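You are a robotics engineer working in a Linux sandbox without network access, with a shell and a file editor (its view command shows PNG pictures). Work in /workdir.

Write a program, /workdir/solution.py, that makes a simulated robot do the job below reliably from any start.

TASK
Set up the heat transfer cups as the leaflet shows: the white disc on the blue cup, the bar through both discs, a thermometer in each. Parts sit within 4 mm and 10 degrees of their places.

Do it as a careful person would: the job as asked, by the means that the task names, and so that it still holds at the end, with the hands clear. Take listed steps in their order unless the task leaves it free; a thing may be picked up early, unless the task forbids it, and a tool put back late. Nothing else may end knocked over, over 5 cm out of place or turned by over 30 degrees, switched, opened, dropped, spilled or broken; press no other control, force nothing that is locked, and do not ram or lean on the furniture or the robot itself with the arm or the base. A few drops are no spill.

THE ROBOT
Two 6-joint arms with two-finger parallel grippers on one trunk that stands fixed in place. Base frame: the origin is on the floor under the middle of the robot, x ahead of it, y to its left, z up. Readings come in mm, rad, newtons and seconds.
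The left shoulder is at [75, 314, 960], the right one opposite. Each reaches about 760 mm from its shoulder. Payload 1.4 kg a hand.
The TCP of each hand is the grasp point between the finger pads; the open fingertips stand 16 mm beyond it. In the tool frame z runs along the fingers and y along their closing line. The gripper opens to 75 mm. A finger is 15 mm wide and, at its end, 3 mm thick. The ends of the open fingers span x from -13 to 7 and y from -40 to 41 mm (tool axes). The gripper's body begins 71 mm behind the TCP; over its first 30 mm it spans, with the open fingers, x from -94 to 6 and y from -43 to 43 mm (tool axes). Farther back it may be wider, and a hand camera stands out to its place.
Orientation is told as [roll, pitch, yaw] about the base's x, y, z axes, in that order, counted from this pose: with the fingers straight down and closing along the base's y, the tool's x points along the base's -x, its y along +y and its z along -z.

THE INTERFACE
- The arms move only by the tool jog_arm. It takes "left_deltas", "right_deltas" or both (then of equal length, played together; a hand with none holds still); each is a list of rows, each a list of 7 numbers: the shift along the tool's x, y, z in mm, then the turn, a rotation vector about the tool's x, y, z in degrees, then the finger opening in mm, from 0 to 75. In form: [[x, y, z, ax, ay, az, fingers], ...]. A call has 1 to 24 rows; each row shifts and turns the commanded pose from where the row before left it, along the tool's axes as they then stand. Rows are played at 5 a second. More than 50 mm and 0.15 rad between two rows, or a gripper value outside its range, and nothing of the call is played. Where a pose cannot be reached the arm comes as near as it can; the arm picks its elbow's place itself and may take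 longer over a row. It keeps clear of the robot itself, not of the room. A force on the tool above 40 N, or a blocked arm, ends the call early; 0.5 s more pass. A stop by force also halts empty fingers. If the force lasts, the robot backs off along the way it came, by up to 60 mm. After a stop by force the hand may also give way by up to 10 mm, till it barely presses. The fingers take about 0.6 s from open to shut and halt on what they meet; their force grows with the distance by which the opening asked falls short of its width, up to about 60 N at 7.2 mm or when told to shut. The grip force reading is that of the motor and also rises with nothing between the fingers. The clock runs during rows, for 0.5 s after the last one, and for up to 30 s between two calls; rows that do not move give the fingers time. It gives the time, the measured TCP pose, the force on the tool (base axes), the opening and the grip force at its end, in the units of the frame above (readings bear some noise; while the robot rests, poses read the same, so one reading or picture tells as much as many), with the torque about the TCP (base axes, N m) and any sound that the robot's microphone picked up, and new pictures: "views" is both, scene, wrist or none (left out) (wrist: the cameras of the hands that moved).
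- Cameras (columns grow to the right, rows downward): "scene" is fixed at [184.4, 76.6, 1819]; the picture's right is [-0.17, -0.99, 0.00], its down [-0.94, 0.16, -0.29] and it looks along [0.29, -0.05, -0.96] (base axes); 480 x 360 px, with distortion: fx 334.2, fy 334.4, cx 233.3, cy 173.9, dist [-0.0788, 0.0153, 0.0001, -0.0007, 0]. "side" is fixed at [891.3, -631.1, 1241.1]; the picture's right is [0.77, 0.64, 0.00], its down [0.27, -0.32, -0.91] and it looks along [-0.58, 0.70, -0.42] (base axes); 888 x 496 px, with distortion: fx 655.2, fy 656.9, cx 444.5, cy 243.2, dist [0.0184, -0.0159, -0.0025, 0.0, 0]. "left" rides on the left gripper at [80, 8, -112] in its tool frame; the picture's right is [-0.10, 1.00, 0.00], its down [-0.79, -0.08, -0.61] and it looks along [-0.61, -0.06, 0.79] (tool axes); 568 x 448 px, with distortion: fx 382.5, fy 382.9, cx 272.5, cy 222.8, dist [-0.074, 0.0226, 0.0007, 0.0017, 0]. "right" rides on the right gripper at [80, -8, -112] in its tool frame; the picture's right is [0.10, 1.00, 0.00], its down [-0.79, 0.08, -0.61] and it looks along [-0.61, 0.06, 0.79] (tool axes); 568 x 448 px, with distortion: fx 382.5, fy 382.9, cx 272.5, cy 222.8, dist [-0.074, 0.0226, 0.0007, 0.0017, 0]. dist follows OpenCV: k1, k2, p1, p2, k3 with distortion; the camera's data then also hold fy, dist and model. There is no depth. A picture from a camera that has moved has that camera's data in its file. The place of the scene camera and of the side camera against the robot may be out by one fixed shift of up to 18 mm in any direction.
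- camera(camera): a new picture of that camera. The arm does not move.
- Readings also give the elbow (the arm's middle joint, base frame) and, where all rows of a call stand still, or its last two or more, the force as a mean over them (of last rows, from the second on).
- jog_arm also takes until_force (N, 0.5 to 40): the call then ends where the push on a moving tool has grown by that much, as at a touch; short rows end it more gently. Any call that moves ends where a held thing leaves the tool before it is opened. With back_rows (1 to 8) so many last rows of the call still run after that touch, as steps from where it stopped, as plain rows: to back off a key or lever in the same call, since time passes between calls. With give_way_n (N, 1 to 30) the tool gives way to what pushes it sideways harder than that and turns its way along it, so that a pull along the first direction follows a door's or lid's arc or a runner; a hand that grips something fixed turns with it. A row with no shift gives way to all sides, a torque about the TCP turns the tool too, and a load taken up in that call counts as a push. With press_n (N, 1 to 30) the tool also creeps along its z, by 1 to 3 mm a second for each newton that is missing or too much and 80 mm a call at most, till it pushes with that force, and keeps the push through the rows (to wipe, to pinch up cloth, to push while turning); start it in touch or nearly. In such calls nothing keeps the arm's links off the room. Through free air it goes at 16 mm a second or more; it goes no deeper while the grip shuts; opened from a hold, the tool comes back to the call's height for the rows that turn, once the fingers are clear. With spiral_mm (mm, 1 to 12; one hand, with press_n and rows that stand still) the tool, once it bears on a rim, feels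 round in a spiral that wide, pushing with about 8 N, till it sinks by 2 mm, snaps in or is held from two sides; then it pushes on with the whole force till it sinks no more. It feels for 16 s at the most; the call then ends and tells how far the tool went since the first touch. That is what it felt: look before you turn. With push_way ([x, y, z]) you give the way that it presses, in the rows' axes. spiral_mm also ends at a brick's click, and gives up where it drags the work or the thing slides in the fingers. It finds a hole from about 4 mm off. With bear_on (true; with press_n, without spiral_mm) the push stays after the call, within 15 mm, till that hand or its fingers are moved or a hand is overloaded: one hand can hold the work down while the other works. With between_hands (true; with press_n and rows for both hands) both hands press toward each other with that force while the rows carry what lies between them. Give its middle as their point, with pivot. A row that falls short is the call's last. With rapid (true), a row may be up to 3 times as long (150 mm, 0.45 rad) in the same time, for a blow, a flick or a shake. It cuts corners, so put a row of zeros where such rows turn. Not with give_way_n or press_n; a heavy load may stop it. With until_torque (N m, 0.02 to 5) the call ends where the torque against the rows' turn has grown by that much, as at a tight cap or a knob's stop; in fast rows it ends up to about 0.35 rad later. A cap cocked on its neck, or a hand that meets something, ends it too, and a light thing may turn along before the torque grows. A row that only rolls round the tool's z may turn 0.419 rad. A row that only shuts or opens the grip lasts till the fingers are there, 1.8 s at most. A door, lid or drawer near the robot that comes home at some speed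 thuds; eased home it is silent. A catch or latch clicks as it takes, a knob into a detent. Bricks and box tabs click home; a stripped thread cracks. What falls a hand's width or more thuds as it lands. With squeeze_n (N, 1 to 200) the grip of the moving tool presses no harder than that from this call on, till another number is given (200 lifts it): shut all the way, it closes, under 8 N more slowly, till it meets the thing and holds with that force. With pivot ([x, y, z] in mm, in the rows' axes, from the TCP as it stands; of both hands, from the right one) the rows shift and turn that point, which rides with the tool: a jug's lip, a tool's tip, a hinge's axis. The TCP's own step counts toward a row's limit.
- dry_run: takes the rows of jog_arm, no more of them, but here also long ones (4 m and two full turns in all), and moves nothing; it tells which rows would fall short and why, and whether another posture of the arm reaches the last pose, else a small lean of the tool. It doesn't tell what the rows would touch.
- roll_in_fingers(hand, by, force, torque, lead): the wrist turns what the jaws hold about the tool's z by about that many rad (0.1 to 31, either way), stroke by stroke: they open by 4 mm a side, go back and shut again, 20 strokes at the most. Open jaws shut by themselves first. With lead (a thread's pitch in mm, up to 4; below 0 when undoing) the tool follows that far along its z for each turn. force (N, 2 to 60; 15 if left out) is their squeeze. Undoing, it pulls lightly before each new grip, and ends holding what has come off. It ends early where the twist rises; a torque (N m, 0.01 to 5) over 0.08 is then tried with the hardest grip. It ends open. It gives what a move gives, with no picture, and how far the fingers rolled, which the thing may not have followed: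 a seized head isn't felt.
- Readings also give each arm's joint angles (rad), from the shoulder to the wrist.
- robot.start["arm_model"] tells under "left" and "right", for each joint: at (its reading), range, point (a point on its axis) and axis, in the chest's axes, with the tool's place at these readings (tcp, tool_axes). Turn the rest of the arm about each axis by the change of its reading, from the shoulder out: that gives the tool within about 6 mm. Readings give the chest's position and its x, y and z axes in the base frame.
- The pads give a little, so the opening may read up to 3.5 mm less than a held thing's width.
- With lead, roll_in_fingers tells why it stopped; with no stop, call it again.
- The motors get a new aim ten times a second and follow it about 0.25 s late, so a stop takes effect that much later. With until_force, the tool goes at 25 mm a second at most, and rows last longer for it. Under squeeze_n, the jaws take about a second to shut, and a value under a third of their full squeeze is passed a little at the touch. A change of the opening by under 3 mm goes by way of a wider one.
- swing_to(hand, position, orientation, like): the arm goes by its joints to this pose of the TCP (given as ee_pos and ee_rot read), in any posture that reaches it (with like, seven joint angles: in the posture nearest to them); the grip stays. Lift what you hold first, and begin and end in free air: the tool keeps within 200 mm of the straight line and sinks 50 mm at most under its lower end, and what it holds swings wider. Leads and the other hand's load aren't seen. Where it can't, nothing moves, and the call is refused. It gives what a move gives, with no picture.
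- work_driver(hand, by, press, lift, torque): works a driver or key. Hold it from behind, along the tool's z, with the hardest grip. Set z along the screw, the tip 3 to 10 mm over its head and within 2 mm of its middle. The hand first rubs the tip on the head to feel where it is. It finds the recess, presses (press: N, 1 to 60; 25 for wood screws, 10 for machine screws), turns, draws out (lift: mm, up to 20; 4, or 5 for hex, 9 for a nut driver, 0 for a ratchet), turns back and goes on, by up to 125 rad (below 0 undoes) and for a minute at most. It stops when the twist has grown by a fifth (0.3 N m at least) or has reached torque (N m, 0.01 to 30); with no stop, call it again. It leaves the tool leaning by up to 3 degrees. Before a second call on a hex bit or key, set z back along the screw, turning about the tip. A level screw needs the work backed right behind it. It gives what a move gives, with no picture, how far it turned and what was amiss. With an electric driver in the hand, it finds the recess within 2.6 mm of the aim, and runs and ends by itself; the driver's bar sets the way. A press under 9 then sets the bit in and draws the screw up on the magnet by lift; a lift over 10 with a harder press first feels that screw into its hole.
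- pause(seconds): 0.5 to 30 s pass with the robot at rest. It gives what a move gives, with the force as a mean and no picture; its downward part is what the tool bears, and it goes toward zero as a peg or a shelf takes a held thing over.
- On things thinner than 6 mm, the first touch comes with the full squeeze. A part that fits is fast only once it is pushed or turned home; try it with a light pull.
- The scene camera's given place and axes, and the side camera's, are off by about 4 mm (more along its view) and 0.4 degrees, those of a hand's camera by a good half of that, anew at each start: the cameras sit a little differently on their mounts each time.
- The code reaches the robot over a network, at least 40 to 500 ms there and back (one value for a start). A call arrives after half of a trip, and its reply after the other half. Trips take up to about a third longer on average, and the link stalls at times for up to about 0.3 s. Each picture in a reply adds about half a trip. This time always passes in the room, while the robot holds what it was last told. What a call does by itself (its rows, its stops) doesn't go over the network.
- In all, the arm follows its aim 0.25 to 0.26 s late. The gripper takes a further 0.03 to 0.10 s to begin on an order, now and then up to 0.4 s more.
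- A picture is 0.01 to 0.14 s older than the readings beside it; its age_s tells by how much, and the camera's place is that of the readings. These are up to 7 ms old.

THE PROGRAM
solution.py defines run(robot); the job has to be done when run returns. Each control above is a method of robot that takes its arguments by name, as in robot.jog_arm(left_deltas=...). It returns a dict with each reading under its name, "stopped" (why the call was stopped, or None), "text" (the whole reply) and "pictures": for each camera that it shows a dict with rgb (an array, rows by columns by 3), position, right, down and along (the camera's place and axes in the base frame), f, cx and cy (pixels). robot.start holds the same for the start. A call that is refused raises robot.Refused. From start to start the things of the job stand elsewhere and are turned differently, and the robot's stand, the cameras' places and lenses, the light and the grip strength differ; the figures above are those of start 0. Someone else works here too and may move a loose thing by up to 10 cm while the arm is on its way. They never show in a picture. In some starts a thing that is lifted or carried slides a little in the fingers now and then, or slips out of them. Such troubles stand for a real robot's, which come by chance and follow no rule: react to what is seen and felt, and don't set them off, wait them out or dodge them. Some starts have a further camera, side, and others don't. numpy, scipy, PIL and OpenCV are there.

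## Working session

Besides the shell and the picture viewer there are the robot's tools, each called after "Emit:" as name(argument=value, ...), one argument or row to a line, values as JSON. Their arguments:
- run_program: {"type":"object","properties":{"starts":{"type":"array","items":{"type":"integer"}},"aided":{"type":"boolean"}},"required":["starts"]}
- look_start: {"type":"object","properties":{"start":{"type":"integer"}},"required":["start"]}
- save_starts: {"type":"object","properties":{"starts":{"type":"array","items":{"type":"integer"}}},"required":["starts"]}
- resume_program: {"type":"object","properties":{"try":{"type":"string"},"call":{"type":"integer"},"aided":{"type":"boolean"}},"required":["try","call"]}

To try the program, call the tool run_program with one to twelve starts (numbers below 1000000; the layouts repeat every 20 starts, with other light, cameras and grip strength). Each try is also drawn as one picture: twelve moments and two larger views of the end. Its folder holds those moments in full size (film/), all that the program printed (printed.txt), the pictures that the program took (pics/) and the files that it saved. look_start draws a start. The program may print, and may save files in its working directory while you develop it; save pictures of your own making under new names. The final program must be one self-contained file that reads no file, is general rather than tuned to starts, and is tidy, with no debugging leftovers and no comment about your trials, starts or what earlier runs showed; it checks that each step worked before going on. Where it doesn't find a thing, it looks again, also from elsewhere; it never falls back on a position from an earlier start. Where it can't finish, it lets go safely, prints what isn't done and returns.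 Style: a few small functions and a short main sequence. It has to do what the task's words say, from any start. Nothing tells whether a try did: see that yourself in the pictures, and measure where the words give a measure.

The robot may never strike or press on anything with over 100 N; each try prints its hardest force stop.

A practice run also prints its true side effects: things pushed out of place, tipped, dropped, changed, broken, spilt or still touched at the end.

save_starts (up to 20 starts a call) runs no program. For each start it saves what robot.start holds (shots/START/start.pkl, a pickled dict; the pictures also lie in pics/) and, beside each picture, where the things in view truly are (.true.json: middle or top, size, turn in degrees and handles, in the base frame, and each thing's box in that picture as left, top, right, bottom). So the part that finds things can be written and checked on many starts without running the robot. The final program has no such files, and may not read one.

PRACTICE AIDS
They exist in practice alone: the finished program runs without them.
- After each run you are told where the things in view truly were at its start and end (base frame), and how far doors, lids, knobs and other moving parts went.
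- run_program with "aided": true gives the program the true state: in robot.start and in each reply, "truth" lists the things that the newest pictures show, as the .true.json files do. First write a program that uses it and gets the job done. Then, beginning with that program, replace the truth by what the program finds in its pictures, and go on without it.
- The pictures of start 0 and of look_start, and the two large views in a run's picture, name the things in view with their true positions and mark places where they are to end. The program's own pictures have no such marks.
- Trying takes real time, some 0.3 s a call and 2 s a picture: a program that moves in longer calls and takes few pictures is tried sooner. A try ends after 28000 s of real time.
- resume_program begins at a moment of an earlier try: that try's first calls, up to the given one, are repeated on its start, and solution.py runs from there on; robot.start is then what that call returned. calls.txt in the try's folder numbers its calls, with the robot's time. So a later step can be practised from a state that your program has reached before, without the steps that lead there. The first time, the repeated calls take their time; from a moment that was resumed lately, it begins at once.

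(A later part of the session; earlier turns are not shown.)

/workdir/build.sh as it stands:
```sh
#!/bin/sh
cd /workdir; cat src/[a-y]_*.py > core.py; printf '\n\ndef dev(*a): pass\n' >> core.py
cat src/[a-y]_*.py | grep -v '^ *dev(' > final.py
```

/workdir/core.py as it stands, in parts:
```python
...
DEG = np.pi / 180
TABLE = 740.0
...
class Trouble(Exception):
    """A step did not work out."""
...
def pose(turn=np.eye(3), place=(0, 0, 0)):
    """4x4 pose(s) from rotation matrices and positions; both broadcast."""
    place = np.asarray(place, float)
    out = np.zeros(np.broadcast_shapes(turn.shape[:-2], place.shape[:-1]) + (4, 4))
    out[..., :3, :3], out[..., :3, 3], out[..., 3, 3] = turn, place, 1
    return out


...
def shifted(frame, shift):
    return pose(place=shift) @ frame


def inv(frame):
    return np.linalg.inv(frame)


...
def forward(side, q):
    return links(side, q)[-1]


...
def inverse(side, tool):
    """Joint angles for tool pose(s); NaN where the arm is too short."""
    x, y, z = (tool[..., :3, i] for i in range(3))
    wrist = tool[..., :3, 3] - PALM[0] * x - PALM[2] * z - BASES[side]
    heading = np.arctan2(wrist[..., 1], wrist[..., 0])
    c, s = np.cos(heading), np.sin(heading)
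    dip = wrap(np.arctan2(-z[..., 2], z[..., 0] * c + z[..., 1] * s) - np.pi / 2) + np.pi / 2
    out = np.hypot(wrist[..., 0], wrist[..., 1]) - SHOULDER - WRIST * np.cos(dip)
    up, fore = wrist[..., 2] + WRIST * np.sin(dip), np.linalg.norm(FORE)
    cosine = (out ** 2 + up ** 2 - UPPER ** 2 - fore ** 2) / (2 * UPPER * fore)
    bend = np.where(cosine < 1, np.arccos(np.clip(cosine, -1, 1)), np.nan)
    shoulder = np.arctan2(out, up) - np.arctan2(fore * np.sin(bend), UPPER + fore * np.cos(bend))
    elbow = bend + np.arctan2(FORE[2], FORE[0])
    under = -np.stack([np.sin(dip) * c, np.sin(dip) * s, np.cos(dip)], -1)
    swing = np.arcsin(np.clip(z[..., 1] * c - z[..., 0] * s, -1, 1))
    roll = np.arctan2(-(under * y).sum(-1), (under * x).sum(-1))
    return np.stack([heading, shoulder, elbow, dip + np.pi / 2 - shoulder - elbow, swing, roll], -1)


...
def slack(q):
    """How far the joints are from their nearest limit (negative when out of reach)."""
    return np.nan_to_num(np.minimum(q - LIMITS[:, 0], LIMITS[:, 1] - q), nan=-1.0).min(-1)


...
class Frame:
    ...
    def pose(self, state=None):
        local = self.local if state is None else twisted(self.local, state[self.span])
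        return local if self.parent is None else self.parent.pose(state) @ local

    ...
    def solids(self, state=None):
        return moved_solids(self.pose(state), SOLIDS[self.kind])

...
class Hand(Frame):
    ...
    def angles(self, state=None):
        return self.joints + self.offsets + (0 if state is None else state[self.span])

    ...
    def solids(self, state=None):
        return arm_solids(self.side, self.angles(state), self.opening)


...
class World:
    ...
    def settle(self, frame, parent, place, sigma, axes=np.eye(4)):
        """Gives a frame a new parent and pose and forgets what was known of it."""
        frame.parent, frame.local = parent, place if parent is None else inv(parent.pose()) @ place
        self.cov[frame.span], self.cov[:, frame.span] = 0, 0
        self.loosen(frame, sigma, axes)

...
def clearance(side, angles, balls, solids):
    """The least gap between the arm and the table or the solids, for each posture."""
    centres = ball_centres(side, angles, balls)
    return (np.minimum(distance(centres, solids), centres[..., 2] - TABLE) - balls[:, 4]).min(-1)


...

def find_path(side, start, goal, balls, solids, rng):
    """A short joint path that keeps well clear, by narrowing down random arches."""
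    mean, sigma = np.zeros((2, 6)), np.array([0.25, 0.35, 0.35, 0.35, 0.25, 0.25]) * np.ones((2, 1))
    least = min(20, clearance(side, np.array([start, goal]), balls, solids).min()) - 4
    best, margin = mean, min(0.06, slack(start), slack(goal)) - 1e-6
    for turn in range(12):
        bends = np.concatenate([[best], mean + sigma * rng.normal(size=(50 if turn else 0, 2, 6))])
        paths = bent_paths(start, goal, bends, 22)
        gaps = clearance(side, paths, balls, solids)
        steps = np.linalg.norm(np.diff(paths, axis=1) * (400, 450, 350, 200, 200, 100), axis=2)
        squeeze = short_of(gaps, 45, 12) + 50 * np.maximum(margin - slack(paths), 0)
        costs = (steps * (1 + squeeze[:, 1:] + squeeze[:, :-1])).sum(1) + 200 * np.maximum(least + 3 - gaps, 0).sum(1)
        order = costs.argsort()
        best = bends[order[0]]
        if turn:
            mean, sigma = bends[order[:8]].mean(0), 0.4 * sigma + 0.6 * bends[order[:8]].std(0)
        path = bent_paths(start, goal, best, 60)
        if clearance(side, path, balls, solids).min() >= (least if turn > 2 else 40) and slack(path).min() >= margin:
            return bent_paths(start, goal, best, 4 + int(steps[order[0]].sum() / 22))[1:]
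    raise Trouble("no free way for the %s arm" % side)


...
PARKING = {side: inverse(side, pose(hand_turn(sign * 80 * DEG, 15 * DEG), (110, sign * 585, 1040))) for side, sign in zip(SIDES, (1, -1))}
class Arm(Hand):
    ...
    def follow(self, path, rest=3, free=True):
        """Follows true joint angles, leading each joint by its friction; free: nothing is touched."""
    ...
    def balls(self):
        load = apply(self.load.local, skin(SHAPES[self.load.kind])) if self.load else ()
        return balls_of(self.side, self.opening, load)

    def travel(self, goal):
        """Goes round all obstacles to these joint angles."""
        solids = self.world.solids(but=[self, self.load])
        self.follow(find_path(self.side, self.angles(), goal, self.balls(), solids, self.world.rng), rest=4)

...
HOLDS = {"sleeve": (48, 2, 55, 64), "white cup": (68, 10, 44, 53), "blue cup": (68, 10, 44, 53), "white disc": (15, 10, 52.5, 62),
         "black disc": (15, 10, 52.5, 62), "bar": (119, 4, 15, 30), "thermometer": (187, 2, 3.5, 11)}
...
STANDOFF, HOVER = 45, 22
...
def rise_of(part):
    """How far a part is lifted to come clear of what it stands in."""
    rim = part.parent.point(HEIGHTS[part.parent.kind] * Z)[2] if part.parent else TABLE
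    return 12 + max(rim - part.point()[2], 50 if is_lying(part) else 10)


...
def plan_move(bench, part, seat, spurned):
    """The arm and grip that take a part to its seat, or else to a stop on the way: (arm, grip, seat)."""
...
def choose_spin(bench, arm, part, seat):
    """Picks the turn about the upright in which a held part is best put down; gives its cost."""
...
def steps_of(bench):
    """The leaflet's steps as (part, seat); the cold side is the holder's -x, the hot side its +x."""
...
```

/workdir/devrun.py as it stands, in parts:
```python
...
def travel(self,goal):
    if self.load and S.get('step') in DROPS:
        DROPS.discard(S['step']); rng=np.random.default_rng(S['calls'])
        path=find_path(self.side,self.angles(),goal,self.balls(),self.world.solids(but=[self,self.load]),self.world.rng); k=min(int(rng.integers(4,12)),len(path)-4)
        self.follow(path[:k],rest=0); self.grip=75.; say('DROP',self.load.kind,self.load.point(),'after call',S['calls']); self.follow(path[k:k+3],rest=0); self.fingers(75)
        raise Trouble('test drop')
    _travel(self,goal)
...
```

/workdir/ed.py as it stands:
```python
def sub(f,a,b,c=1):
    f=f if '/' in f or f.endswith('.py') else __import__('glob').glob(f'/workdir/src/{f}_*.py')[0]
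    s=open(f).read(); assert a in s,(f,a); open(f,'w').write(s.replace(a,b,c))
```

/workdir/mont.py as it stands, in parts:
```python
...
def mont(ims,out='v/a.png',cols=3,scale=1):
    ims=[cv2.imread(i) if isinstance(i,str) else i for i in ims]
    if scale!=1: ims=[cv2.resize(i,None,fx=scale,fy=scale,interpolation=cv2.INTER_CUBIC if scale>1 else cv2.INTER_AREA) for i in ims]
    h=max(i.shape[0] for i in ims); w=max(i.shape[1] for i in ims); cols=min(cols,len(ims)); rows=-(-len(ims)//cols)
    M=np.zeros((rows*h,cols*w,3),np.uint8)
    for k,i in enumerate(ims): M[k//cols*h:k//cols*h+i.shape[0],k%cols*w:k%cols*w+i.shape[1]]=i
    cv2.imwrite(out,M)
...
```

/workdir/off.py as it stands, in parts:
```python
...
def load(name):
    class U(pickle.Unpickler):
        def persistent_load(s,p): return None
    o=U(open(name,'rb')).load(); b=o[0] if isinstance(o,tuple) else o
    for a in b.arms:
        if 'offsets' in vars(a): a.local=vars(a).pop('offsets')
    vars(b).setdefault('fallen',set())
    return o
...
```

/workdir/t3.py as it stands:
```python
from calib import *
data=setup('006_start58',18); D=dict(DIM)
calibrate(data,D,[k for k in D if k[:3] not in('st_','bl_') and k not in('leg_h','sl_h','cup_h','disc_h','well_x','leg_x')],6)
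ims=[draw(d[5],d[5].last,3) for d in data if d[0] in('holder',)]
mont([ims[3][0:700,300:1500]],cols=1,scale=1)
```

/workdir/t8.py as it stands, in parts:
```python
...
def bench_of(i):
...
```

```bash
cd /workdir && grep -B6 -A8 "held thing left" runs/017_start82/log.txt | cut -c1-330 | head -24; sed -n 120,130p runs/017_start82/calls.txt | cut -c1-300; grep -E "DROP|seek|PLAN|TROUBLE" runs/017_start82/log.txt | cut -c1-170 | sed -n 9,30p; grep -E "DROP|seek|PLAN|TROUBLE|PLACED" runs/017_start76/log.txt | tail -8 | cut -c1-200; grep PLAN runs/016_start60/log.txt | tail -3
```

```text
PLAN blue cup [ 591.8 -355.9  740. ] yaw 0 right pitch 56 cost 2.0 direct
pic 26 c118 t301 right [0.65 s1] blc 0.72/133
  slid blue cup 0.52 0.61 [ 0.7 -3.4 -0.3 -0.   0.  -0. ]
pic 27 c120 t304 right [0.61 s9] blc 0.73/108
  grip c124 opening 48.2 force 26.2 point [-1.   0.7  9.6]
pic 28 c126 t317 right NO[0.41 s3] blo 0.91/13 | NO[0.41 s3] blo 0.91/13 | [0.75 s10] blc 0.89/127
  TEXT 127 stopped in row 15 (right hand): the held thing left the tool; the commanded pose is now the measured one ['heard: thud', 'stopped in row 15 (right hand): the held thing left the tool; the commanded pose is now the measured one']
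TROUBLE c127 the right arm stopped: stopped in row 15 (right hand): the held thing left the tool; the commanded pose is now the measured one @ ['deliver:1771', 'travel:74', 'travel:1125', 'follow:1068', 'play:1058']
pic 29 c135 t342 right [0.74 s4] blo 0.89/67,the 0.84/86,the 0.71/120
  seek blue cup 27 [ 780.  -360.7] az 159 tilt 0; 5 [ 771.8 -360.1] az 4 tilt 90; 4 [ 762.4 -361.4] az 3 tilt 90;
   truth [([779.0, -366.0, 777.0], 169.0, 0)]
pic 30 c135 t342 right [0.57 s3] blc 0.69/85
pic 31 c137 t354 right [0.68 s5] blc 0.78/138
PLAN blue cup [ 778.7 -360.8  739.9] yaw 0 right pitch 64 cost 6.5 direct
pic 32 c141 t365 right [0.80 s1] blc 0.92/104
pic 33 c143 t368 right [0.72 s23] blc 0.93/107
120 303.8 s jog_arm
121 306.8 s jog_arm
122 309.0 s jog_arm
123 309.8 s jog_arm
124 312.8 s jog_arm
125 315.8 s jog_arm
126 316.6 s jog_arm
127 321.3 s jog_arm
128 322.1 s jog_arm
129 324.4 s jog_arm
130 329.8 s jog_arm
  seek blue cup 27 [ 780.  -360.7] az 159 tilt 0; 5 [ 771.8 -360.1] az 4 tilt 90; 4 [ 762.4 -361.4] az 3 tilt 90;
PLAN blue cup [ 778.7 -360.8  739.9] yaw 0 right pitch 64 cost 6.5 direct
PLAN white cup [467.9 277.4 739.9] yaw -0 left pitch 16 cost 0.0 direct
DROP white cup [490.5 149.  887.6] after call 225
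TROUBLE c227 test drop @ ['deliver:1771', 'travel:73']
  seek white cup 16 [477.4  63.1] az -8 tilt 0; -1 [465.4  45.4] az -148 tilt 90; -2 [394.4  35.7] az -57 tilt 90;
PLAN white cup [478.5  62.2 739.8] yaw 0 left pitch 40 cost 1.4 direct
TROUBLE c249 the fingers missed the white cup @ ['pick_up:1605', 'take_hold:1560']
PLAN white cup [480.3  61.  739.5] yaw 0 right pitch 32 cost 1.7 direct
TROUBLE c272 the fingers missed the white cup @ ['pick_up:1605', 'take_hold:1560']
PLAN white cup [481.9  62.3 739.6] yaw 0 left pitch 36 cost 2.5 direct
TROUBLE c281 the white cup or a neighbour is not where it was @ ['pick_up:1593']
  seek white cup 16 [483.1  69. ] az -79 tilt 0; -1 [456.1  81.3] az -149 tilt 90; -2 [461.2  78.9] az -140 tilt 90;
  seek white cup 11 [481.7  77. ] az 105 tilt 0; 2 [483.   42.3] az 16 tilt 90; -2 [459.   83.1] az -148 tilt 90;
  seek white cup 47 [556.8 258.3] az 158 tilt 90; 27 [554.4 259.4] az -22 tilt 90; 25 [561.  256.6] az -22 tilt 90;
  seek white cup 66 [557.1 258.5] az 158 tilt 90; 36 [557.  258.5] az -22 tilt 90;
PLAN white cup [591.8 244.6 764.4] yaw -24 left pitch 40 cost 4.4 direct
PLAN white disc [ 445.  -340.9  740.1] yaw 89 right pitch 16 cost 5.2 RELAY
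PLAN white disc [368.4   0.5 740.1] yaw -145 left pitch 24 cost 0.2 direct
PLAN black disc [560.  316.3 740.1] yaw 147 left pitch 16 cost 0.0 direct
TROUBLE c534 the black disc does not go in @ ['deliver:1774', 'put_in:1732']
TROUBLE c632 the black disc does not go in @ ['deliver:1774', 'put_in:1732']
PLAN thermometer [ 528.9 -436.7  748. ] yaw 0 right pitch 32 cost 0.3 direct
DROP thermometer [ 669.4 -165.4  986. ] after call 361
TROUBLE c363 test drop @ ['deliver:1771', 'travel:73']
  seek thermometer 25 [ 558.9 -180.5] az -163 tilt 89; 16 [ 680.5 -148.3] az 76 tilt 89; 13 [ 670.6 -187. ] az -106 tilt 89;
PLAN thermometer [ 611.  -163.9  742.9] yaw -163 right pitch 72 cost 12.9 direct
PLACED thermometer xyz [-2.1 -1.9 -0.1] rot [2.1 0.7 0.3] at [402.9 -18.6 759.9]
PLAN thermometer [ 591.1 -452.   748. ] yaw 0 right pitch 40 cost 0.7 direct
PLACED thermometer xyz [0.5 2.3 0.4] rot [ 0.2 -1.5 -1.3] at [275.3 -23.8 761. ]
PLAN bar [676.5 -10.4 747.9] yaw -38 right pitch 51 cost 3.4 direct
PLAN thermometer [ 733.7 -138.8  748.1] yaw -0 right pitch 68 cost 3.6 direct
PLAN thermometer [ 790.1 -110.2  748.1] yaw -0 right pitch 88 cost 7.7 direct
```

```bash
cd /workdir && cat mont.py dbg.py; grep -A3 -E "seek" runs/017_start73/log.txt | cut -c1-200| head; grep -A2 -E "seek" runs/017_start81/log.txt | cut -c1-200| head -20;  grep -A2 -E "seek" runs/017_start74/log.txt | cut -c1-200| head -8
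```

```text
import sys,cv2,numpy as np
def mont(ims,out='v/a.png',cols=3,scale=1):
    ims=[cv2.imread(i) if isinstance(i,str) else i for i in ims]
    if scale!=1: ims=[cv2.resize(i,None,fx=scale,fy=scale,interpolation=cv2.INTER_CUBIC if scale>1 else cv2.INTER_AREA) for i in ims]
    h=max(i.shape[0] for i in ims); w=max(i.shape[1] for i in ims); cols=min(cols,len(ims)); rows=-(-len(ims)//cols)
    M=np.zeros((rows*h,cols*w,3),np.uint8)
    for k,i in enumerate(ims): M[k//cols*h:k//cols*h+i.shape[0],k%cols*w:k%cols*w+i.shape[1]]=i
    cv2.imwrite(out,M)
if __name__=='__main__': mont(sys.argv[3:],cols=int(sys.argv[1]),scale=float(sys.argv[2]))
import pickle,json,glob,time
from core import *
from mont import mont
np.set_printoptions(precision=2,suppress=True,linewidth=170)
KIND={'weighted cup holder':'holder','small sleeve':'sleeve','small white cup':'white cup','small blue cup':'blue cup','small white disc':'white disc','small black disc':'black disc','small wrapped bar':'bar','short thermometer':'thermometer','bar stand':'stand','drilled block':'block','heat transfer leaflet':'leaflet'}
def true_pose(t): return upright(t['centre'][0],t['centre'][1],t['foot_top_z'][0],t['yaw']*DEG)
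def campose(p): return pose(np.array([p['right'],p['down'],p['along']]).T,p['position'])
def ortho(T):
    u,_,v=np.linalg.svd(T[:3,:3]); return pose(u@v,T[:3,3])
def draw(pic,matches,s=2,mask=False):
    im=cv2.resize(pic.rgb[...,::-1].astype(np.uint8),None,fx=s,fy=s,interpolation=cv2.INTER_CUBIC)
    if mask:
        c,_=cv2.findContours(cv2.resize(pic.covered.astype(np.uint8),None,fx=s,fy=s),cv2.RETR_LIST,cv2.CHAIN_APPROX_NONE); cv2.drawContours(im,c,-1,(255,255,0),1)
    for m in matches:
        if not hasattr(m,'debug'): continue
        e,px,n,o,me=m.debug
        for p,oo,mm in zip(px,o,me):
            cv2.circle(im,tuple(np.round((p+.5)*s-.5).astype(int)),1 if s>1 else 0,(0,255,0) if mm>.4 and abs(oo)<1.2 else (0,0,255),-1)
    return im
  seek sleeve 28 [720.3 324.5] az 174 tilt 0; -3 [737.9 295.8] az -78 tilt 90; -5 [711.8 282.6] az -46 tilt 90;
   truth [([708.0, 328.0, 770.0], -155.0, 180), ([464.0, 156.0, 780.0], -178.0, 0)]
pic 31 c116 t368 left [0.50 s9] sle 0.59/137
pic 32 c118 t379 left [0.47 s8] sle 0.54/214
  seek sleeve 8 [ 359.5 -150.4] az -42 tilt 90; 5 [351.3 -46.7] az 53 tilt 90; 4 [393.9 -76.4] az -77 tilt 0;
   truth [([485.0, 10.0, 770.0], 37.0, 90), ([390.0, 471.0, 770.0], -122.0, 0)]
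pic 33 c93 t339 right 
--
  seek sleeve 8 [ 223.2 -116.4] az 129 tilt 90; -3 [ 266.4 -163.1] az -42 tilt 90; -7 [ 234.4 -129.6] az -141 tilt 90;
   truth [([485.0, 10.0, 770.0], 37.0, 90), ([390.0, 471.0, 770.0], -122.0, 0)]
pic 35 c95 t350 right 
--
  seek sleeve 27 [480.5   6.4] az 128 tilt 90; 3 [448.6  38.9] az 44 tilt 90; 3 [445.3  35.4] az -134 tilt 90;
   truth [([485.0, 10.0, 770.0], 37.0, 90), ([390.0, 471.0, 770.0], -122.0, 0)]
pic 37 c100 t380 left [0.48 s4] sle 0.54/161
--
  seek sleeve 21 [479.8   6.3] az 128 tilt 90; 20 [479.9   6.3] az -52 tilt 90;
   truth [([485.0, 10.0, 770.0], 37.0, 90), ([390.0, 471.0, 770.0], -122.0, 0)]
pic 39 c102 t394 left [0.43 s2] sle 0.48/179
--
  seek blue cup 30 [666.6 -11. ] az 138 tilt 90; 10 [629.7  22.3] az -42 tilt 90; 9 [632.   20.3] az -42 tilt 90;
   truth [([670.0, -14.0, 765.0], 47.0, 90)]
pic 59 c205 t682 left [0.54 s2] blc 0.61/120
--
  seek blue cup 6 [370.2  17.5] az -87 tilt 90; -1 [367.5  18.6] az 103 tilt 90; -5 [370.1  18.2] az 92 tilt 90;
   truth [([365.0, 17.0, 775.0], 138.0, 68)]
pic 24 c111 t280 left 
--
  seek blue cup 10 [367.9  18.1] az 103 tilt 90; 9 [367.1  20.8] az -78 tilt 90; 8 [364.9  31.4] az -78 tilt 90;
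   truth [([365.0, 17.0, 775.0], 138.0, 68)]
pic 26 c113 t290 left 
--
```

```bash
cd /workdir && python mont.py 3 0.55 runs/017_start73/o032.jpg runs/017_start81/o038.jpg runs/017_start74/o026.jpg $(grep -A3 -m2 "seek white cup 66" runs/017_start82/log.txt | grep -m1 "^pic" | awk '{printf "runs/017_start82/o%03d.jpg",$2}') $(grep -A3 -m1 "seek white cup 16" runs/017_start82/log.txt | grep -m1 "^pic" | awk '{printf "runs/017_start82/o%03d.jpg",$2}') $(grep -A3 -m1 "seek bar" runs/017_start83/log.txt | grep -m1 "^pic" | awk '{printf "runs/017_start83/o%03d.jpg",$2}'); grep -A1 -E "seek white cup (66|16)" runs/017_start82/log.txt | cut -c1-160;  grep -A1 -E "seek bar" runs/017_start83/log.txt | cut -c1-160 | head -20; grep -A1 -E "seek ther" runs/017_start7[79]/log.txt | cut -c1-190 | head -20
```

```text
  seek white cup 16 [477.4  63.1] az -8 tilt 0; -1 [465.4  45.4] az -148 tilt 90; -2 [394.4  35.7] az -57 tilt 90;
   truth [([561.0, 255.0, 764.0], -112.0, 90)]
--
  seek white cup 16 [483.1  69. ] az -79 tilt 0; -1 [456.1  81.3] az -149 tilt 90; -2 [461.2  78.9] az -140 tilt 90;
   truth [([561.0, 255.0, 764.0], -112.0, 90)]
--
  seek white cup 66 [557.1 258.5] az 158 tilt 90; 36 [557.  258.5] az -22 tilt 90;
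   truth [([561.0, 255.0, 764.0], -112.0, 90)]
  seek bar 11 [543.9 -12.5] az -66 tilt 87; -3 [547.1 -18.8] az 119 tilt 87; -6 [554.3 -18.1] az 134 tilt 87;
   truth [([561.0, -40.0, 761.0], 26.0, 91)]
--
  seek bar 1 [ 539.5 -224. ] az 80 tilt 87; -4 [541.8 -13.2] az -67 tilt 87; -4 [541.7 -20.3] az -57 tilt 87;
   truth [([561.0, -40.0, 761.0], 26.0, 91)]
--
  seek bar 14 [532.9   0.7] az 121 tilt 87; 13 [542.7 -17.4] az -60 tilt 87; 10 [542.6 -17.6] az -60 tilt 87;
   truth [([561.0, -40.0, 761.0], 26.0, 91)]
--
  seek bar 8 [564.5  -3.5] az -67 tilt 87; 6 [470.5 -35.8] az 148 tilt 87; 4 [487.3 -56.8] az 121 tilt 87;
   truth [([561.0, -40.0, 761.0], 26.0, 91)]
--
  seek bar -1 [464.5  93.5] az -31 tilt 87; -15 [472.7  88.3] az 146 tilt 87; -23 [445.4 105.7] az 147 tilt 87;
   truth [([561.0, -40.0, 761.0], 26.0, 91)]
--
  seek bar 17 [ 528.3 -220.5] az 81 tilt 87; 15 [ 447. -353.] az -164 tilt 87; 15 [ 430.4 -358.1] az 19 tilt 87;
   truth [([561.0, -40.0, 761.0], 26.0, 91)]
--
  seek bar 15 [ 448.1 -352.4] az -164 tilt 87; 10 [ 421.7 -360.7] az 19 tilt 87; 8 [ 421.8 -360.6] az 19 tilt 87;
   truth [([561.0, -40.0, 761.0], 26.0, 91)]
runs/017_start77/log.txt:  seek thermometer 8 [430.6  66.1] az 164 tilt 89; 6 [395.7  79.4] az -14 tilt 89; 4 [395.6  79.5] az -14 tilt 89;
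runs/017_start77/log.txt-   truth [([410.0, 25.0, 860.0], -45.0, 1), ([564.0, -82.0, 760.0], 45.0, 100)]
--
runs/017_start77/log.txt:  seek thermometer 10 [365.7  88. ] az 164 tilt 89; 10 [365.3  88.1] az -14 tilt 89; 2 [333.6  96.8] az -14 tilt 89;
runs/017_start77/log.txt-   truth [([410.0, 25.0, 860.0], -45.0, 1), ([564.0, -82.0, 760.0], 45.0, 100)]
--
runs/017_start77/log.txt:  seek thermometer 18 [651.5 109.4] az 91 tilt 89; -0 [650.5 117.1] az -88 tilt 89; -1 [648.4 156. ] az -93 tilt 89;
runs/017_start77/log.txt-   truth [([410.0, 25.0, 860.0], -45.0, 1), ([564.0, -82.0, 760.0], 45.0, 100)]
--
runs/017_start79/log.txt:  seek thermometer 26 [451.4 -25.9] az 21 tilt 89; 15 [472.7 -17.8] az -158 tilt 89; 1 [442.3 -27.2] az -156 tilt 89;
runs/017_start79/log.txt-   truth [([533.0, -265.0, 745.0], 105.0, 89), ([606.0, -358.0, 848.0], -120.0, 2)]
```

View /workdir/v/a.png

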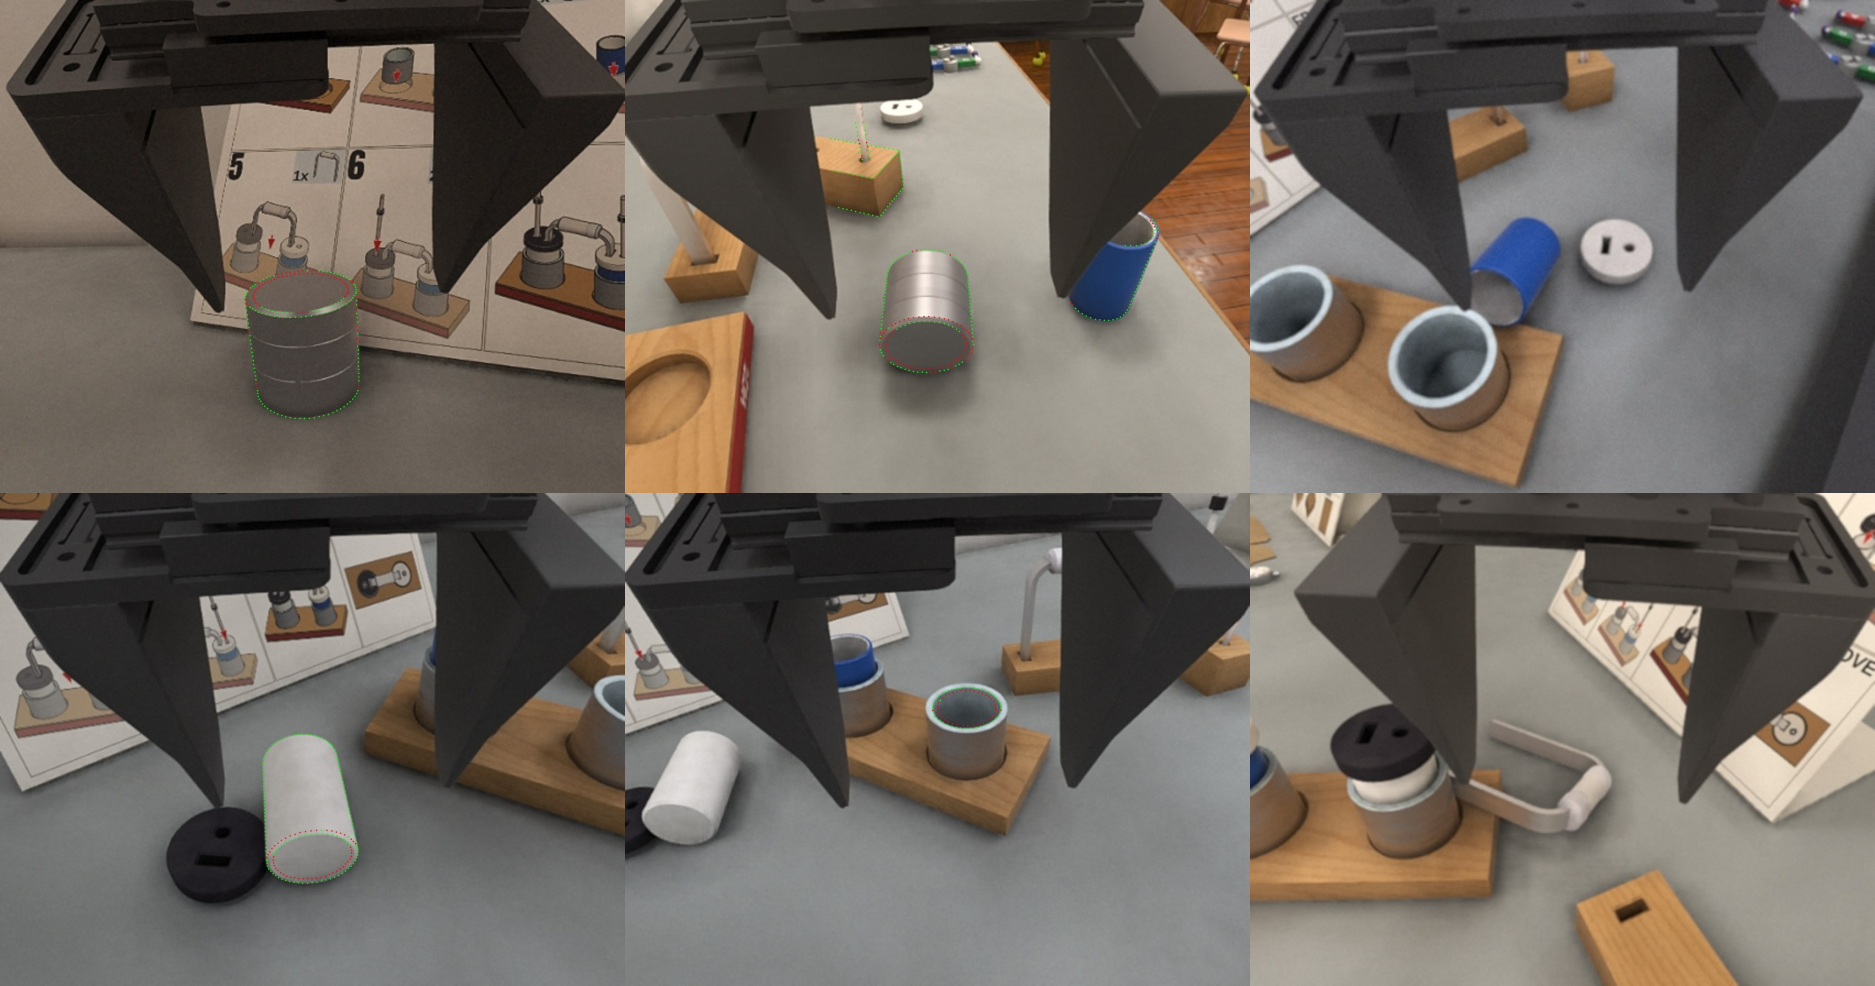

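```bash
cd /workdir && ls runs/017_start77/pics | grep scene | head -20; cat > t20.py <<'E'
import cv2,glob,numpy as np
from mont import mont
ims=[]
for s in (77,79,83,78):
    fs=sorted(glob.glob(f'runs/017_start{s}/pics/*scene*.png')+glob.glob(f'runs/017_start{s}/pics/*scene*.jpg')); print(s,[f.split('/')[-1] for f in fs])
    a,b=[cv2.GaussianBlur(cv2.imread(f).astype(np.float32),(0,0),.7) for f in (fs[2],fs[-1])]
    d=np.log((b+10)/(a+10)); d-=np.median(d,(0,1)); d=np.abs(d).max(2)
    ims+=[cv2.imread(fs[-1]),cv2.cvtColor(np.uint8(np.clip(d*700,0,255)),cv2.COLOR_GRAY2BGR)]
mont(ims,cols=4,scale=1)
E
python t20.py
```

```text
000_scene.json
000_scene.png
008_scene.json
008_scene.png
029_scene.json
029_scene.png
273_scene.json
273_scene.png
455_scene.json
455_scene.png
77 ['000_scene.png', '008_scene.png', '029_scene.png', '273_scene.png', '455_scene.png']
79 ['000_scene.png', '005_scene.png', '026_scene.png', '294_scene.png', '429_scene.png']
83 ['000_scene.png', '005_scene.png', '028_scene.png', '237_scene.png', '355_scene.png', '382_scene.png', '391_scene.png', '418_scene.png', '445_scene.png', '457_scene.png']
78 ['000_scene.png', '006_scene.png', '027_scene.png', '308_scene.png']
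```

View /workdir/v/a.png

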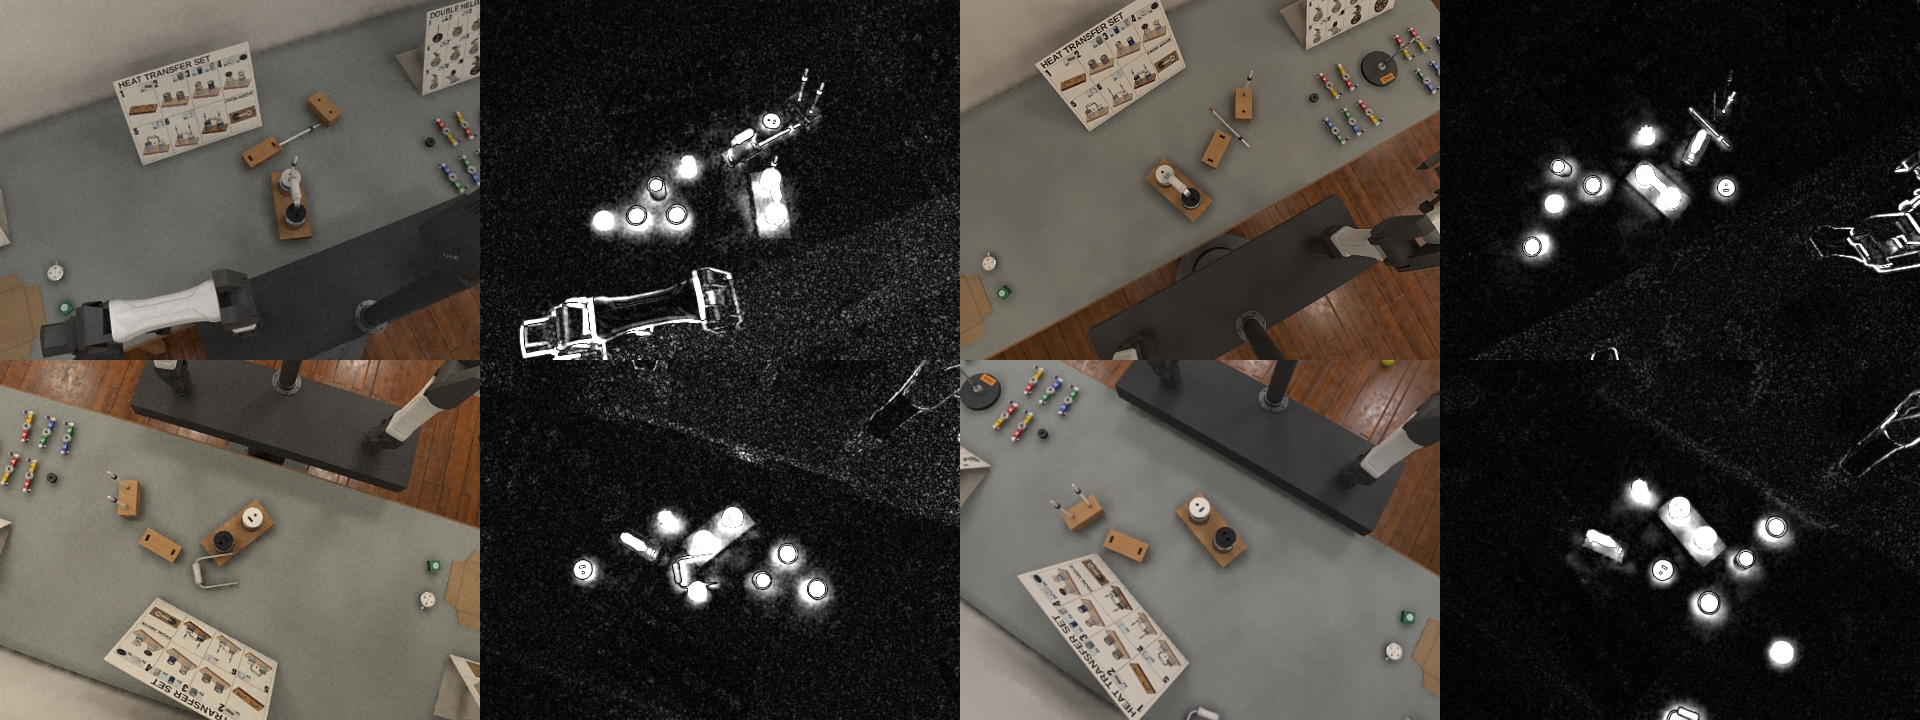

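```bash
cd /workdir && export OMP_NUM_THREADS=1 OPENBLAS_NUM_THREADS=1 && cat > t21.py <<'E'
from off import *
np.set_printoptions(precision=3)
for f in ('017_start80/b090','017_start80/b091','017_start80/b092','017_start80/fail'):
    o=load(f'runs/{f}.pkl'); b=o[0] if isinstance(o,tuple) else o; a=b.arms[1]
    print(f,'joints',a.joints,'read',np.array(a.reply['right_joint angles']),'cmd',a.command,'off',a.offsets/DEG,'lags',a.lags[:,2]/DEG, a.reply['right_ee_pos'])
import glob
for f in sorted(glob.glob('runs/016_start60/b*.pkl'))[-14:]:
    b=load(f)[0]; a=b.arms[1]; print(f[-8:],a.joints,np.array(a.reply['right_joint angles'])[[0,1,3,4,5,6]],a.offsets/DEG)
E
python t21.py; grep -n "joint angles" -r t1.py t2.py t3.py kin.py | head -5
```

```text
017_start80/b090 joints [ 0.21   0.821  1.021  0.498  0.148 -0.123] read [ 0.211  0.82   0.     1.019  0.501  1.424 -0.122] cmd [ 0.21   0.837  1.018  0.504  0.157 -0.132] off [ 0.326 -0.835  1.139 -0.388 -0.17  -1.016] lags [-0.029  1.39 ] [649.5, -154.7, 934.5]
017_start80/b091 joints [ 0.249  1.064  1.135 -0.558  0.037 -0.011] read [ 0.248  1.065  0.     1.134 -0.557  1.534 -0.01 ] cmd [ 0.254  1.085  1.163 -0.593  0.03  -0.   ] off [ 0.198 -0.643  0.815 -1.067  0.091 -0.22 ] lags [0.033 1.513] [757.3, -117.0, 932.4]
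017_start80/b092 joints [ 0.252  1.081  1.082 -0.513  0.043 -0.004] read [ 0.251  1.08   0.     1.082 -0.513  1.525 -0.003] cmd [ 0.26   1.1    1.082 -0.514  0.052  0.003] off [ 0.021 -0.497  1.418 -1.196  0.302 -0.436] lags [0.015 1.505] [760.9, -111.9, 934.7]
017_start80/fail joints [ 0.262    nan    nan    nan  0.037 -0.009] read [ 0.262  1.482  0.     0.286 -0.122  1.534 -0.009] cmd [ 0.268  1.391  0.425 -0.211  0.026 -0.016] off [-0.039 -0.567  1.581 -1.228  0.335 -0.492] lags [nan nan] [803.5, -94.8, 931.7]
b093.pkl [ 0.615  0.407  1.859 -0.323  0.038  0.001] [ 0.616  0.407  1.859 -0.325  1.534  0.002] [ 0.036 -1.971  2.265 -0.872 -0.103 -0.395]
b094.pkl [ 0.301  0.512  1.459  0.355 -0.075  0.077] [0.302 0.511 1.459 0.354 1.646 0.079] [ 0.057 -2.121  2.293 -0.711 -0.027 -0.616]
b095.pkl [ 0.283  1.057  1.18  -0.603 -0.068  0.003] [ 0.283  1.056  1.182 -0.606  1.637  0.003] [-0.231 -1.972  2.073 -0.84   0.195 -0.429]
b096.pkl [ 0.276  1.077  1.077 -0.479 -0.065  0.002] [ 0.276  1.077  1.077 -0.478  1.635  0.002] [-0.181 -1.651  2.368 -0.863  0.093 -0.345]
b097.pkl [ 0.863  0.456  1.8   -0.599 -0.043  0.011] [ 0.864  0.456  1.799 -0.597  1.614  0.01 ] [-0.235 -1.593  2.308 -0.882  0.088 -0.345]
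b098.pkl [ 0.866  0.473  1.859 -0.73  -0.036  0.006] [ 0.866  0.473  1.859 -0.731  1.607  0.005] [-0.237 -1.62   2.328 -0.883  0.08  -0.345]
b099.pkl [ 0.866  0.473  1.859 -0.73  -0.036  0.006] [ 0.866  0.473  1.859 -0.731  1.607  0.005] [-0.236 -1.623  2.333 -0.879  0.08  -0.346]
b100.pkl [ 0.866  0.473  1.859 -0.73  -0.036  0.006] [ 0.866  0.473  1.859 -0.731  1.607  0.005] [ 0.114 -1.945  2.412 -1.107  0.17  -0.544]
b101.pkl [ 0.866  0.473  1.859 -0.73  -0.036  0.006] [ 0.866  0.473  1.859 -0.731  1.607  0.005] [ 0.112 -2.05   2.617 -1.12   0.152 -0.754]
b102.pkl [ 0.865  0.458  1.855 -0.691 -0.062  0.005] [ 0.866  0.457  1.855 -0.691  1.634  0.005] [ 0.102 -2.043  2.593 -1.139  0.157 -0.546]
b103.pkl [ 0.865  0.458  1.856 -0.692 -0.062  0.005] [ 0.866  0.457  1.855 -0.691  1.634  0.005] [ 0.08  -2.043  2.645 -1.154  0.148 -0.509]
b104.pkl [ 0.853  0.58   1.897 -0.834 -0.04   0.014] [ 0.853  0.579  1.895 -0.833  1.611  0.014] [ 0.081 -2.031  2.647 -1.17   0.148 -0.521]
b105.pkl [ 0.856  0.537  2.131 -1.028 -0.035  0.013] [ 0.857  0.538  2.131 -1.028  1.606  0.014] [ 0.084 -2.02   2.649 -1.193  0.148 -0.569]
b106.pkl [ 1.131  0.673  0.922  1.12  -0.468  0.829] [1.131 0.672 0.923 1.119 2.039 0.829] [-0.178 -1.84   2.619 -1.297  0.031 -0.357]
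kin.py:56:    q=np.array(rd[side+'_joint angles'])[[0,1,3,4,5,6]]; s=1 if side=='right' else -1
```

```bash
cd /workdir && export OMP_NUM_THREADS=1 OPENBLAS_NUM_THREADS=1 && cat > t22.py <<'E'
# tilt and height of carried parts along planned paths
from t8 import *
rows=[]
for i in map(int,sys.argv[1:]):
    b=bench_of(i); out=f'{i}'
    for part,seat in steps_of(b):
        for k in range(4):
            arm,g,tg=plan_move(b,part,seat,[])
            tool=shifted(part.pose()@g,(rise_of(part)+15)*Z); arm.joints=inverse(arm.side,tool); arm.opening=sum(HOLDS[part.kind][2:])/2
            if np.isnan(arm.joints).any(): tool=shifted(part.pose()@g,(rise_of(part))*Z); arm.joints=inverse(arm.side,tool)
            b.seats.pop(part,None); b.world.settle(part,arm,tool@inv(g),np.zeros(6)); arm.load=part
            choose_spin(b,arm,part,tg); P=[]
            arm.follow=lambda path,**k: P.append(path)
            try:
                arm.travel(inverse(arm.side,tg.pose(tg.depth+HOVER)@inv(part.local)))
                T=forward(arm.side,P[0])@part.local; tl=np.degrees(np.arccos(T[:,2,2].clip(-1,1))); h=T[:,2,3]-740; v=np.linalg.norm(np.diff(T[:,:3,3],axis=0),axis=1)*5
                rows.append((part.kind,tl.max(),tl.mean(),h.max(),h.mean(),v.max(),len(T)))
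            except Trouble as e: print(i,part.kind,e)
            del arm.follow
            arm.load=None; arm.joints=PARKING[arm.side]; arm.opening=75
            b.world.settle(part,tg.base if tg.depth else None,tg.pose(),np.zeros(6))
            if tg.depth: b.seats[part]=tg
            if tg is seat: break
for k in ('sleeve','cup','disc','bar','thermometer'):
    a=np.array([r[1:] for r in rows if k in r[0]]); print(k,'maxtilt,meantilt,maxh,meanh,vmax,n: median',np.median(a,0),'max',a.max(0))
E
python t22.py 0 1 2 3 4 5 6 7
```

```text
sleeve maxtilt,meantilt,maxh,meanh,vmax,n: median [ 21.8   10.87 167.   103.99 153.31  24.5 ] max [ 28.69  14.23 234.96 136.24 239.46  32.  ]
cup maxtilt,meantilt,maxh,meanh,vmax,n: median [ 16.18   8.09 192.77 125.05 162.89  20.5 ] max [ 34.64  17.7  308.32 184.17 229.58  32.  ]
disc maxtilt,meantilt,maxh,meanh,vmax,n: median [ 22.21  10.89 216.47 141.27 168.55  23.  ] max [ 66.24  33.79 601.85 332.06 239.58  50.  ]
bar maxtilt,meantilt,maxh,meanh,vmax,n: median [ 25.49  12.96 281.62 182.86 205.33  20.  ] max [ 38.22  19.39 332.45 212.62 241.42  34.  ]
thermometer maxtilt,meantilt,maxh,meanh,vmax,n: median [ 25.93  13.36 282.7  191.25 216.77  25.  ] max [ 48.74  24.91 425.17 252.58 308.09  39.  ]
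```

```bash
cd /workdir && export OMP_NUM_THREADS=1 OPENBLAS_NUM_THREADS=1 && cat > /tmp/e41.py <<'E'
from ed import sub
sub('a','bend = np.where(cosine < 1, np.arccos','bend = np.where(cosine < 1.03, np.arccos')
sub('g','''def find_path(side, start, goal, balls, solids, rng):
    """A short joint path that keeps well clear, by narrowing down random arches."""''','''def find_path(side, start, goal, balls, solids, load, rng):
    """A short joint path that keeps well clear, and a load upright and low, by narrowing down random arches."""''')
sub('g','''    for turn in range(12):
        bends''','''    for turn in range(18):
        bends''')
sub('g','''        costs = (steps''','''        if load:
            places = forward(side, paths) @ load.local
            squeeze += np.minimum(120 * (1 - places[..., 2, 2]), 8) + (places[..., 2, 3] - TABLE) / 60
        costs = (steps''')
sub('g','''        if clearance(side, path, balls, solids).min() >= (least if turn > 2 else 40) and slack(path).min() >= margin:
''','''        done = turn > 10 or not load
        if done and clearance(side, path, balls, solids).min() >= (least if turn > 2 else 40) and slack(path).min() >= margin:
''')
sub('h','self.balls(), solids, self.world.rng)','self.balls(), solids, self.load, self.world.rng)')
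sub('devrun.py','self.world.solids(but=[self,self.load]),self.world.rng)','self.world.solids(but=[self,self.load]),self.load,self.world.rng)')
E
PYTHONPATH=. python /tmp/e41.py && ./build.sh && time python t22.py 0 1 2 3 4 5 6 7
```

```text
5 thermometer no free way for the right arm
sleeve maxtilt,meantilt,maxh,meanh,vmax,n: median [  2.15   1.14  76.2   58.22 110.49  22.  ] max [  4.39   2.45 127.76  85.35 157.93  32.  ]
cup maxtilt,meantilt,maxh,meanh,vmax,n: median [  2.23   1.3  117.72  83.9  125.26  17.5 ] max [  6.5    2.85 199.99 129.13 190.04  31.  ]
disc maxtilt,meantilt,maxh,meanh,vmax,n: median [  2.88   1.61 131.38  92.18 113.92  21.  ] max [  4.82   2.55 178.47 128.63 176.93  42.  ]
bar maxtilt,meantilt,maxh,meanh,vmax,n: median [  3.61   1.97 150.78 118.6  133.08  16.5 ] max [  4.98   2.25 171.72 126.62 189.43  32.  ]
thermometer maxtilt,meantilt,maxh,meanh,vmax,n: median [  3.73   1.69 124.4  109.57 172.96  21.  ] max [  8.07   3.32 180.11 137.78 251.79  33.  ]
real	1m40.182s
user	1m39.281s
sys	0m0.700s
```

```bash
cd /workdir && export OMP_NUM_THREADS=1 OPENBLAS_NUM_THREADS=1 && cat > /tmp/e42.py <<'E'
from ed import sub
sub('g','''    raise Trouble("no free way for the %s arm" % side)
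''','')
sub('g','by narrowing down random arches."""','by narrowing down random arches; None if none is found."""')
sub('g','for turn in range(18)','for turn in range(15)')
sub('h','''        self.follow(find_path(self.side, self.angles(), goal, self.balls(), solids, self.load, self.world.rng), rest=4)
''','''        for load in (self.load, self.load, None):
            path = find_path(self.side, self.angles(), goal, self.balls(), solids, load, self.world.rng)
            if path is not None:
                return self.follow(path, rest=4)
        raise Trouble("no free way for the %s arm" % self.side)
''')
sub('t22.py',"v.max(),len(T)))","v.max(),len(T),min(gp[len(gp)//4:-len(gp)//4]),gp.min()-min(gp[0],gp[-1])))")
sub('t22.py',"                T=forward","                gp=clearance(arm.side,P[0],arm.balls(),b.world.solids(but=[arm,part]))\n                T=forward")
sub('t22.py',"'max',a.max(0))","'max',a.max(0),'min',a.min(0)[-2:])")
E
PYTHONPATH=. python /tmp/e42.py && ./build.sh && time python t22.py 5 8 9 10 11 12 13 14 15 16 17 18 19
```

```text
sleeve maxtilt,meantilt,maxh,meanh,vmax,n: median [  3.07   1.44  83.97  63.54 116.08  22.    37.35   0.  ] max [  5.6    2.74 129.95  85.35 157.93  33.    43.33   0.  ] min [26.56  0.  ]
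cup maxtilt,meantilt,maxh,meanh,vmax,n: median [  2.54   1.39 118.96  85.27 124.26  21.    37.36   0.  ] max [ 15.92   8.4  178.43 122.41 263.52  48.    45.97   0.  ] min [26.01 -0.75]
disc maxtilt,meantilt,maxh,meanh,vmax,n: median [  2.63   1.34 138.97  96.12 118.45  24.    37.93   0.  ] max [ 13.14   6.74 253.88 145.22 244.35  38.    45.9    0.  ] min [31.64  0.  ]
bar maxtilt,meantilt,maxh,meanh,vmax,n: median [  2.4    1.11 156.37 118.68 128.85  18.    38.83   0.  ] max [  4.17   2.13 168.62 129.28 163.33  32.    44.21   0.  ] min [31.82  0.  ]
thermometer maxtilt,meantilt,maxh,meanh,vmax,n: median [  3.54   1.62 125.99 108.2  155.08  22.    34.72   0.  ] max [  7.61   4.12 159.61 139.74 253.89  38.    51.92   0.  ] min [25.64 -3.55]
real	2m31.424s
user	2m30.621s
sys	0m0.943s
```

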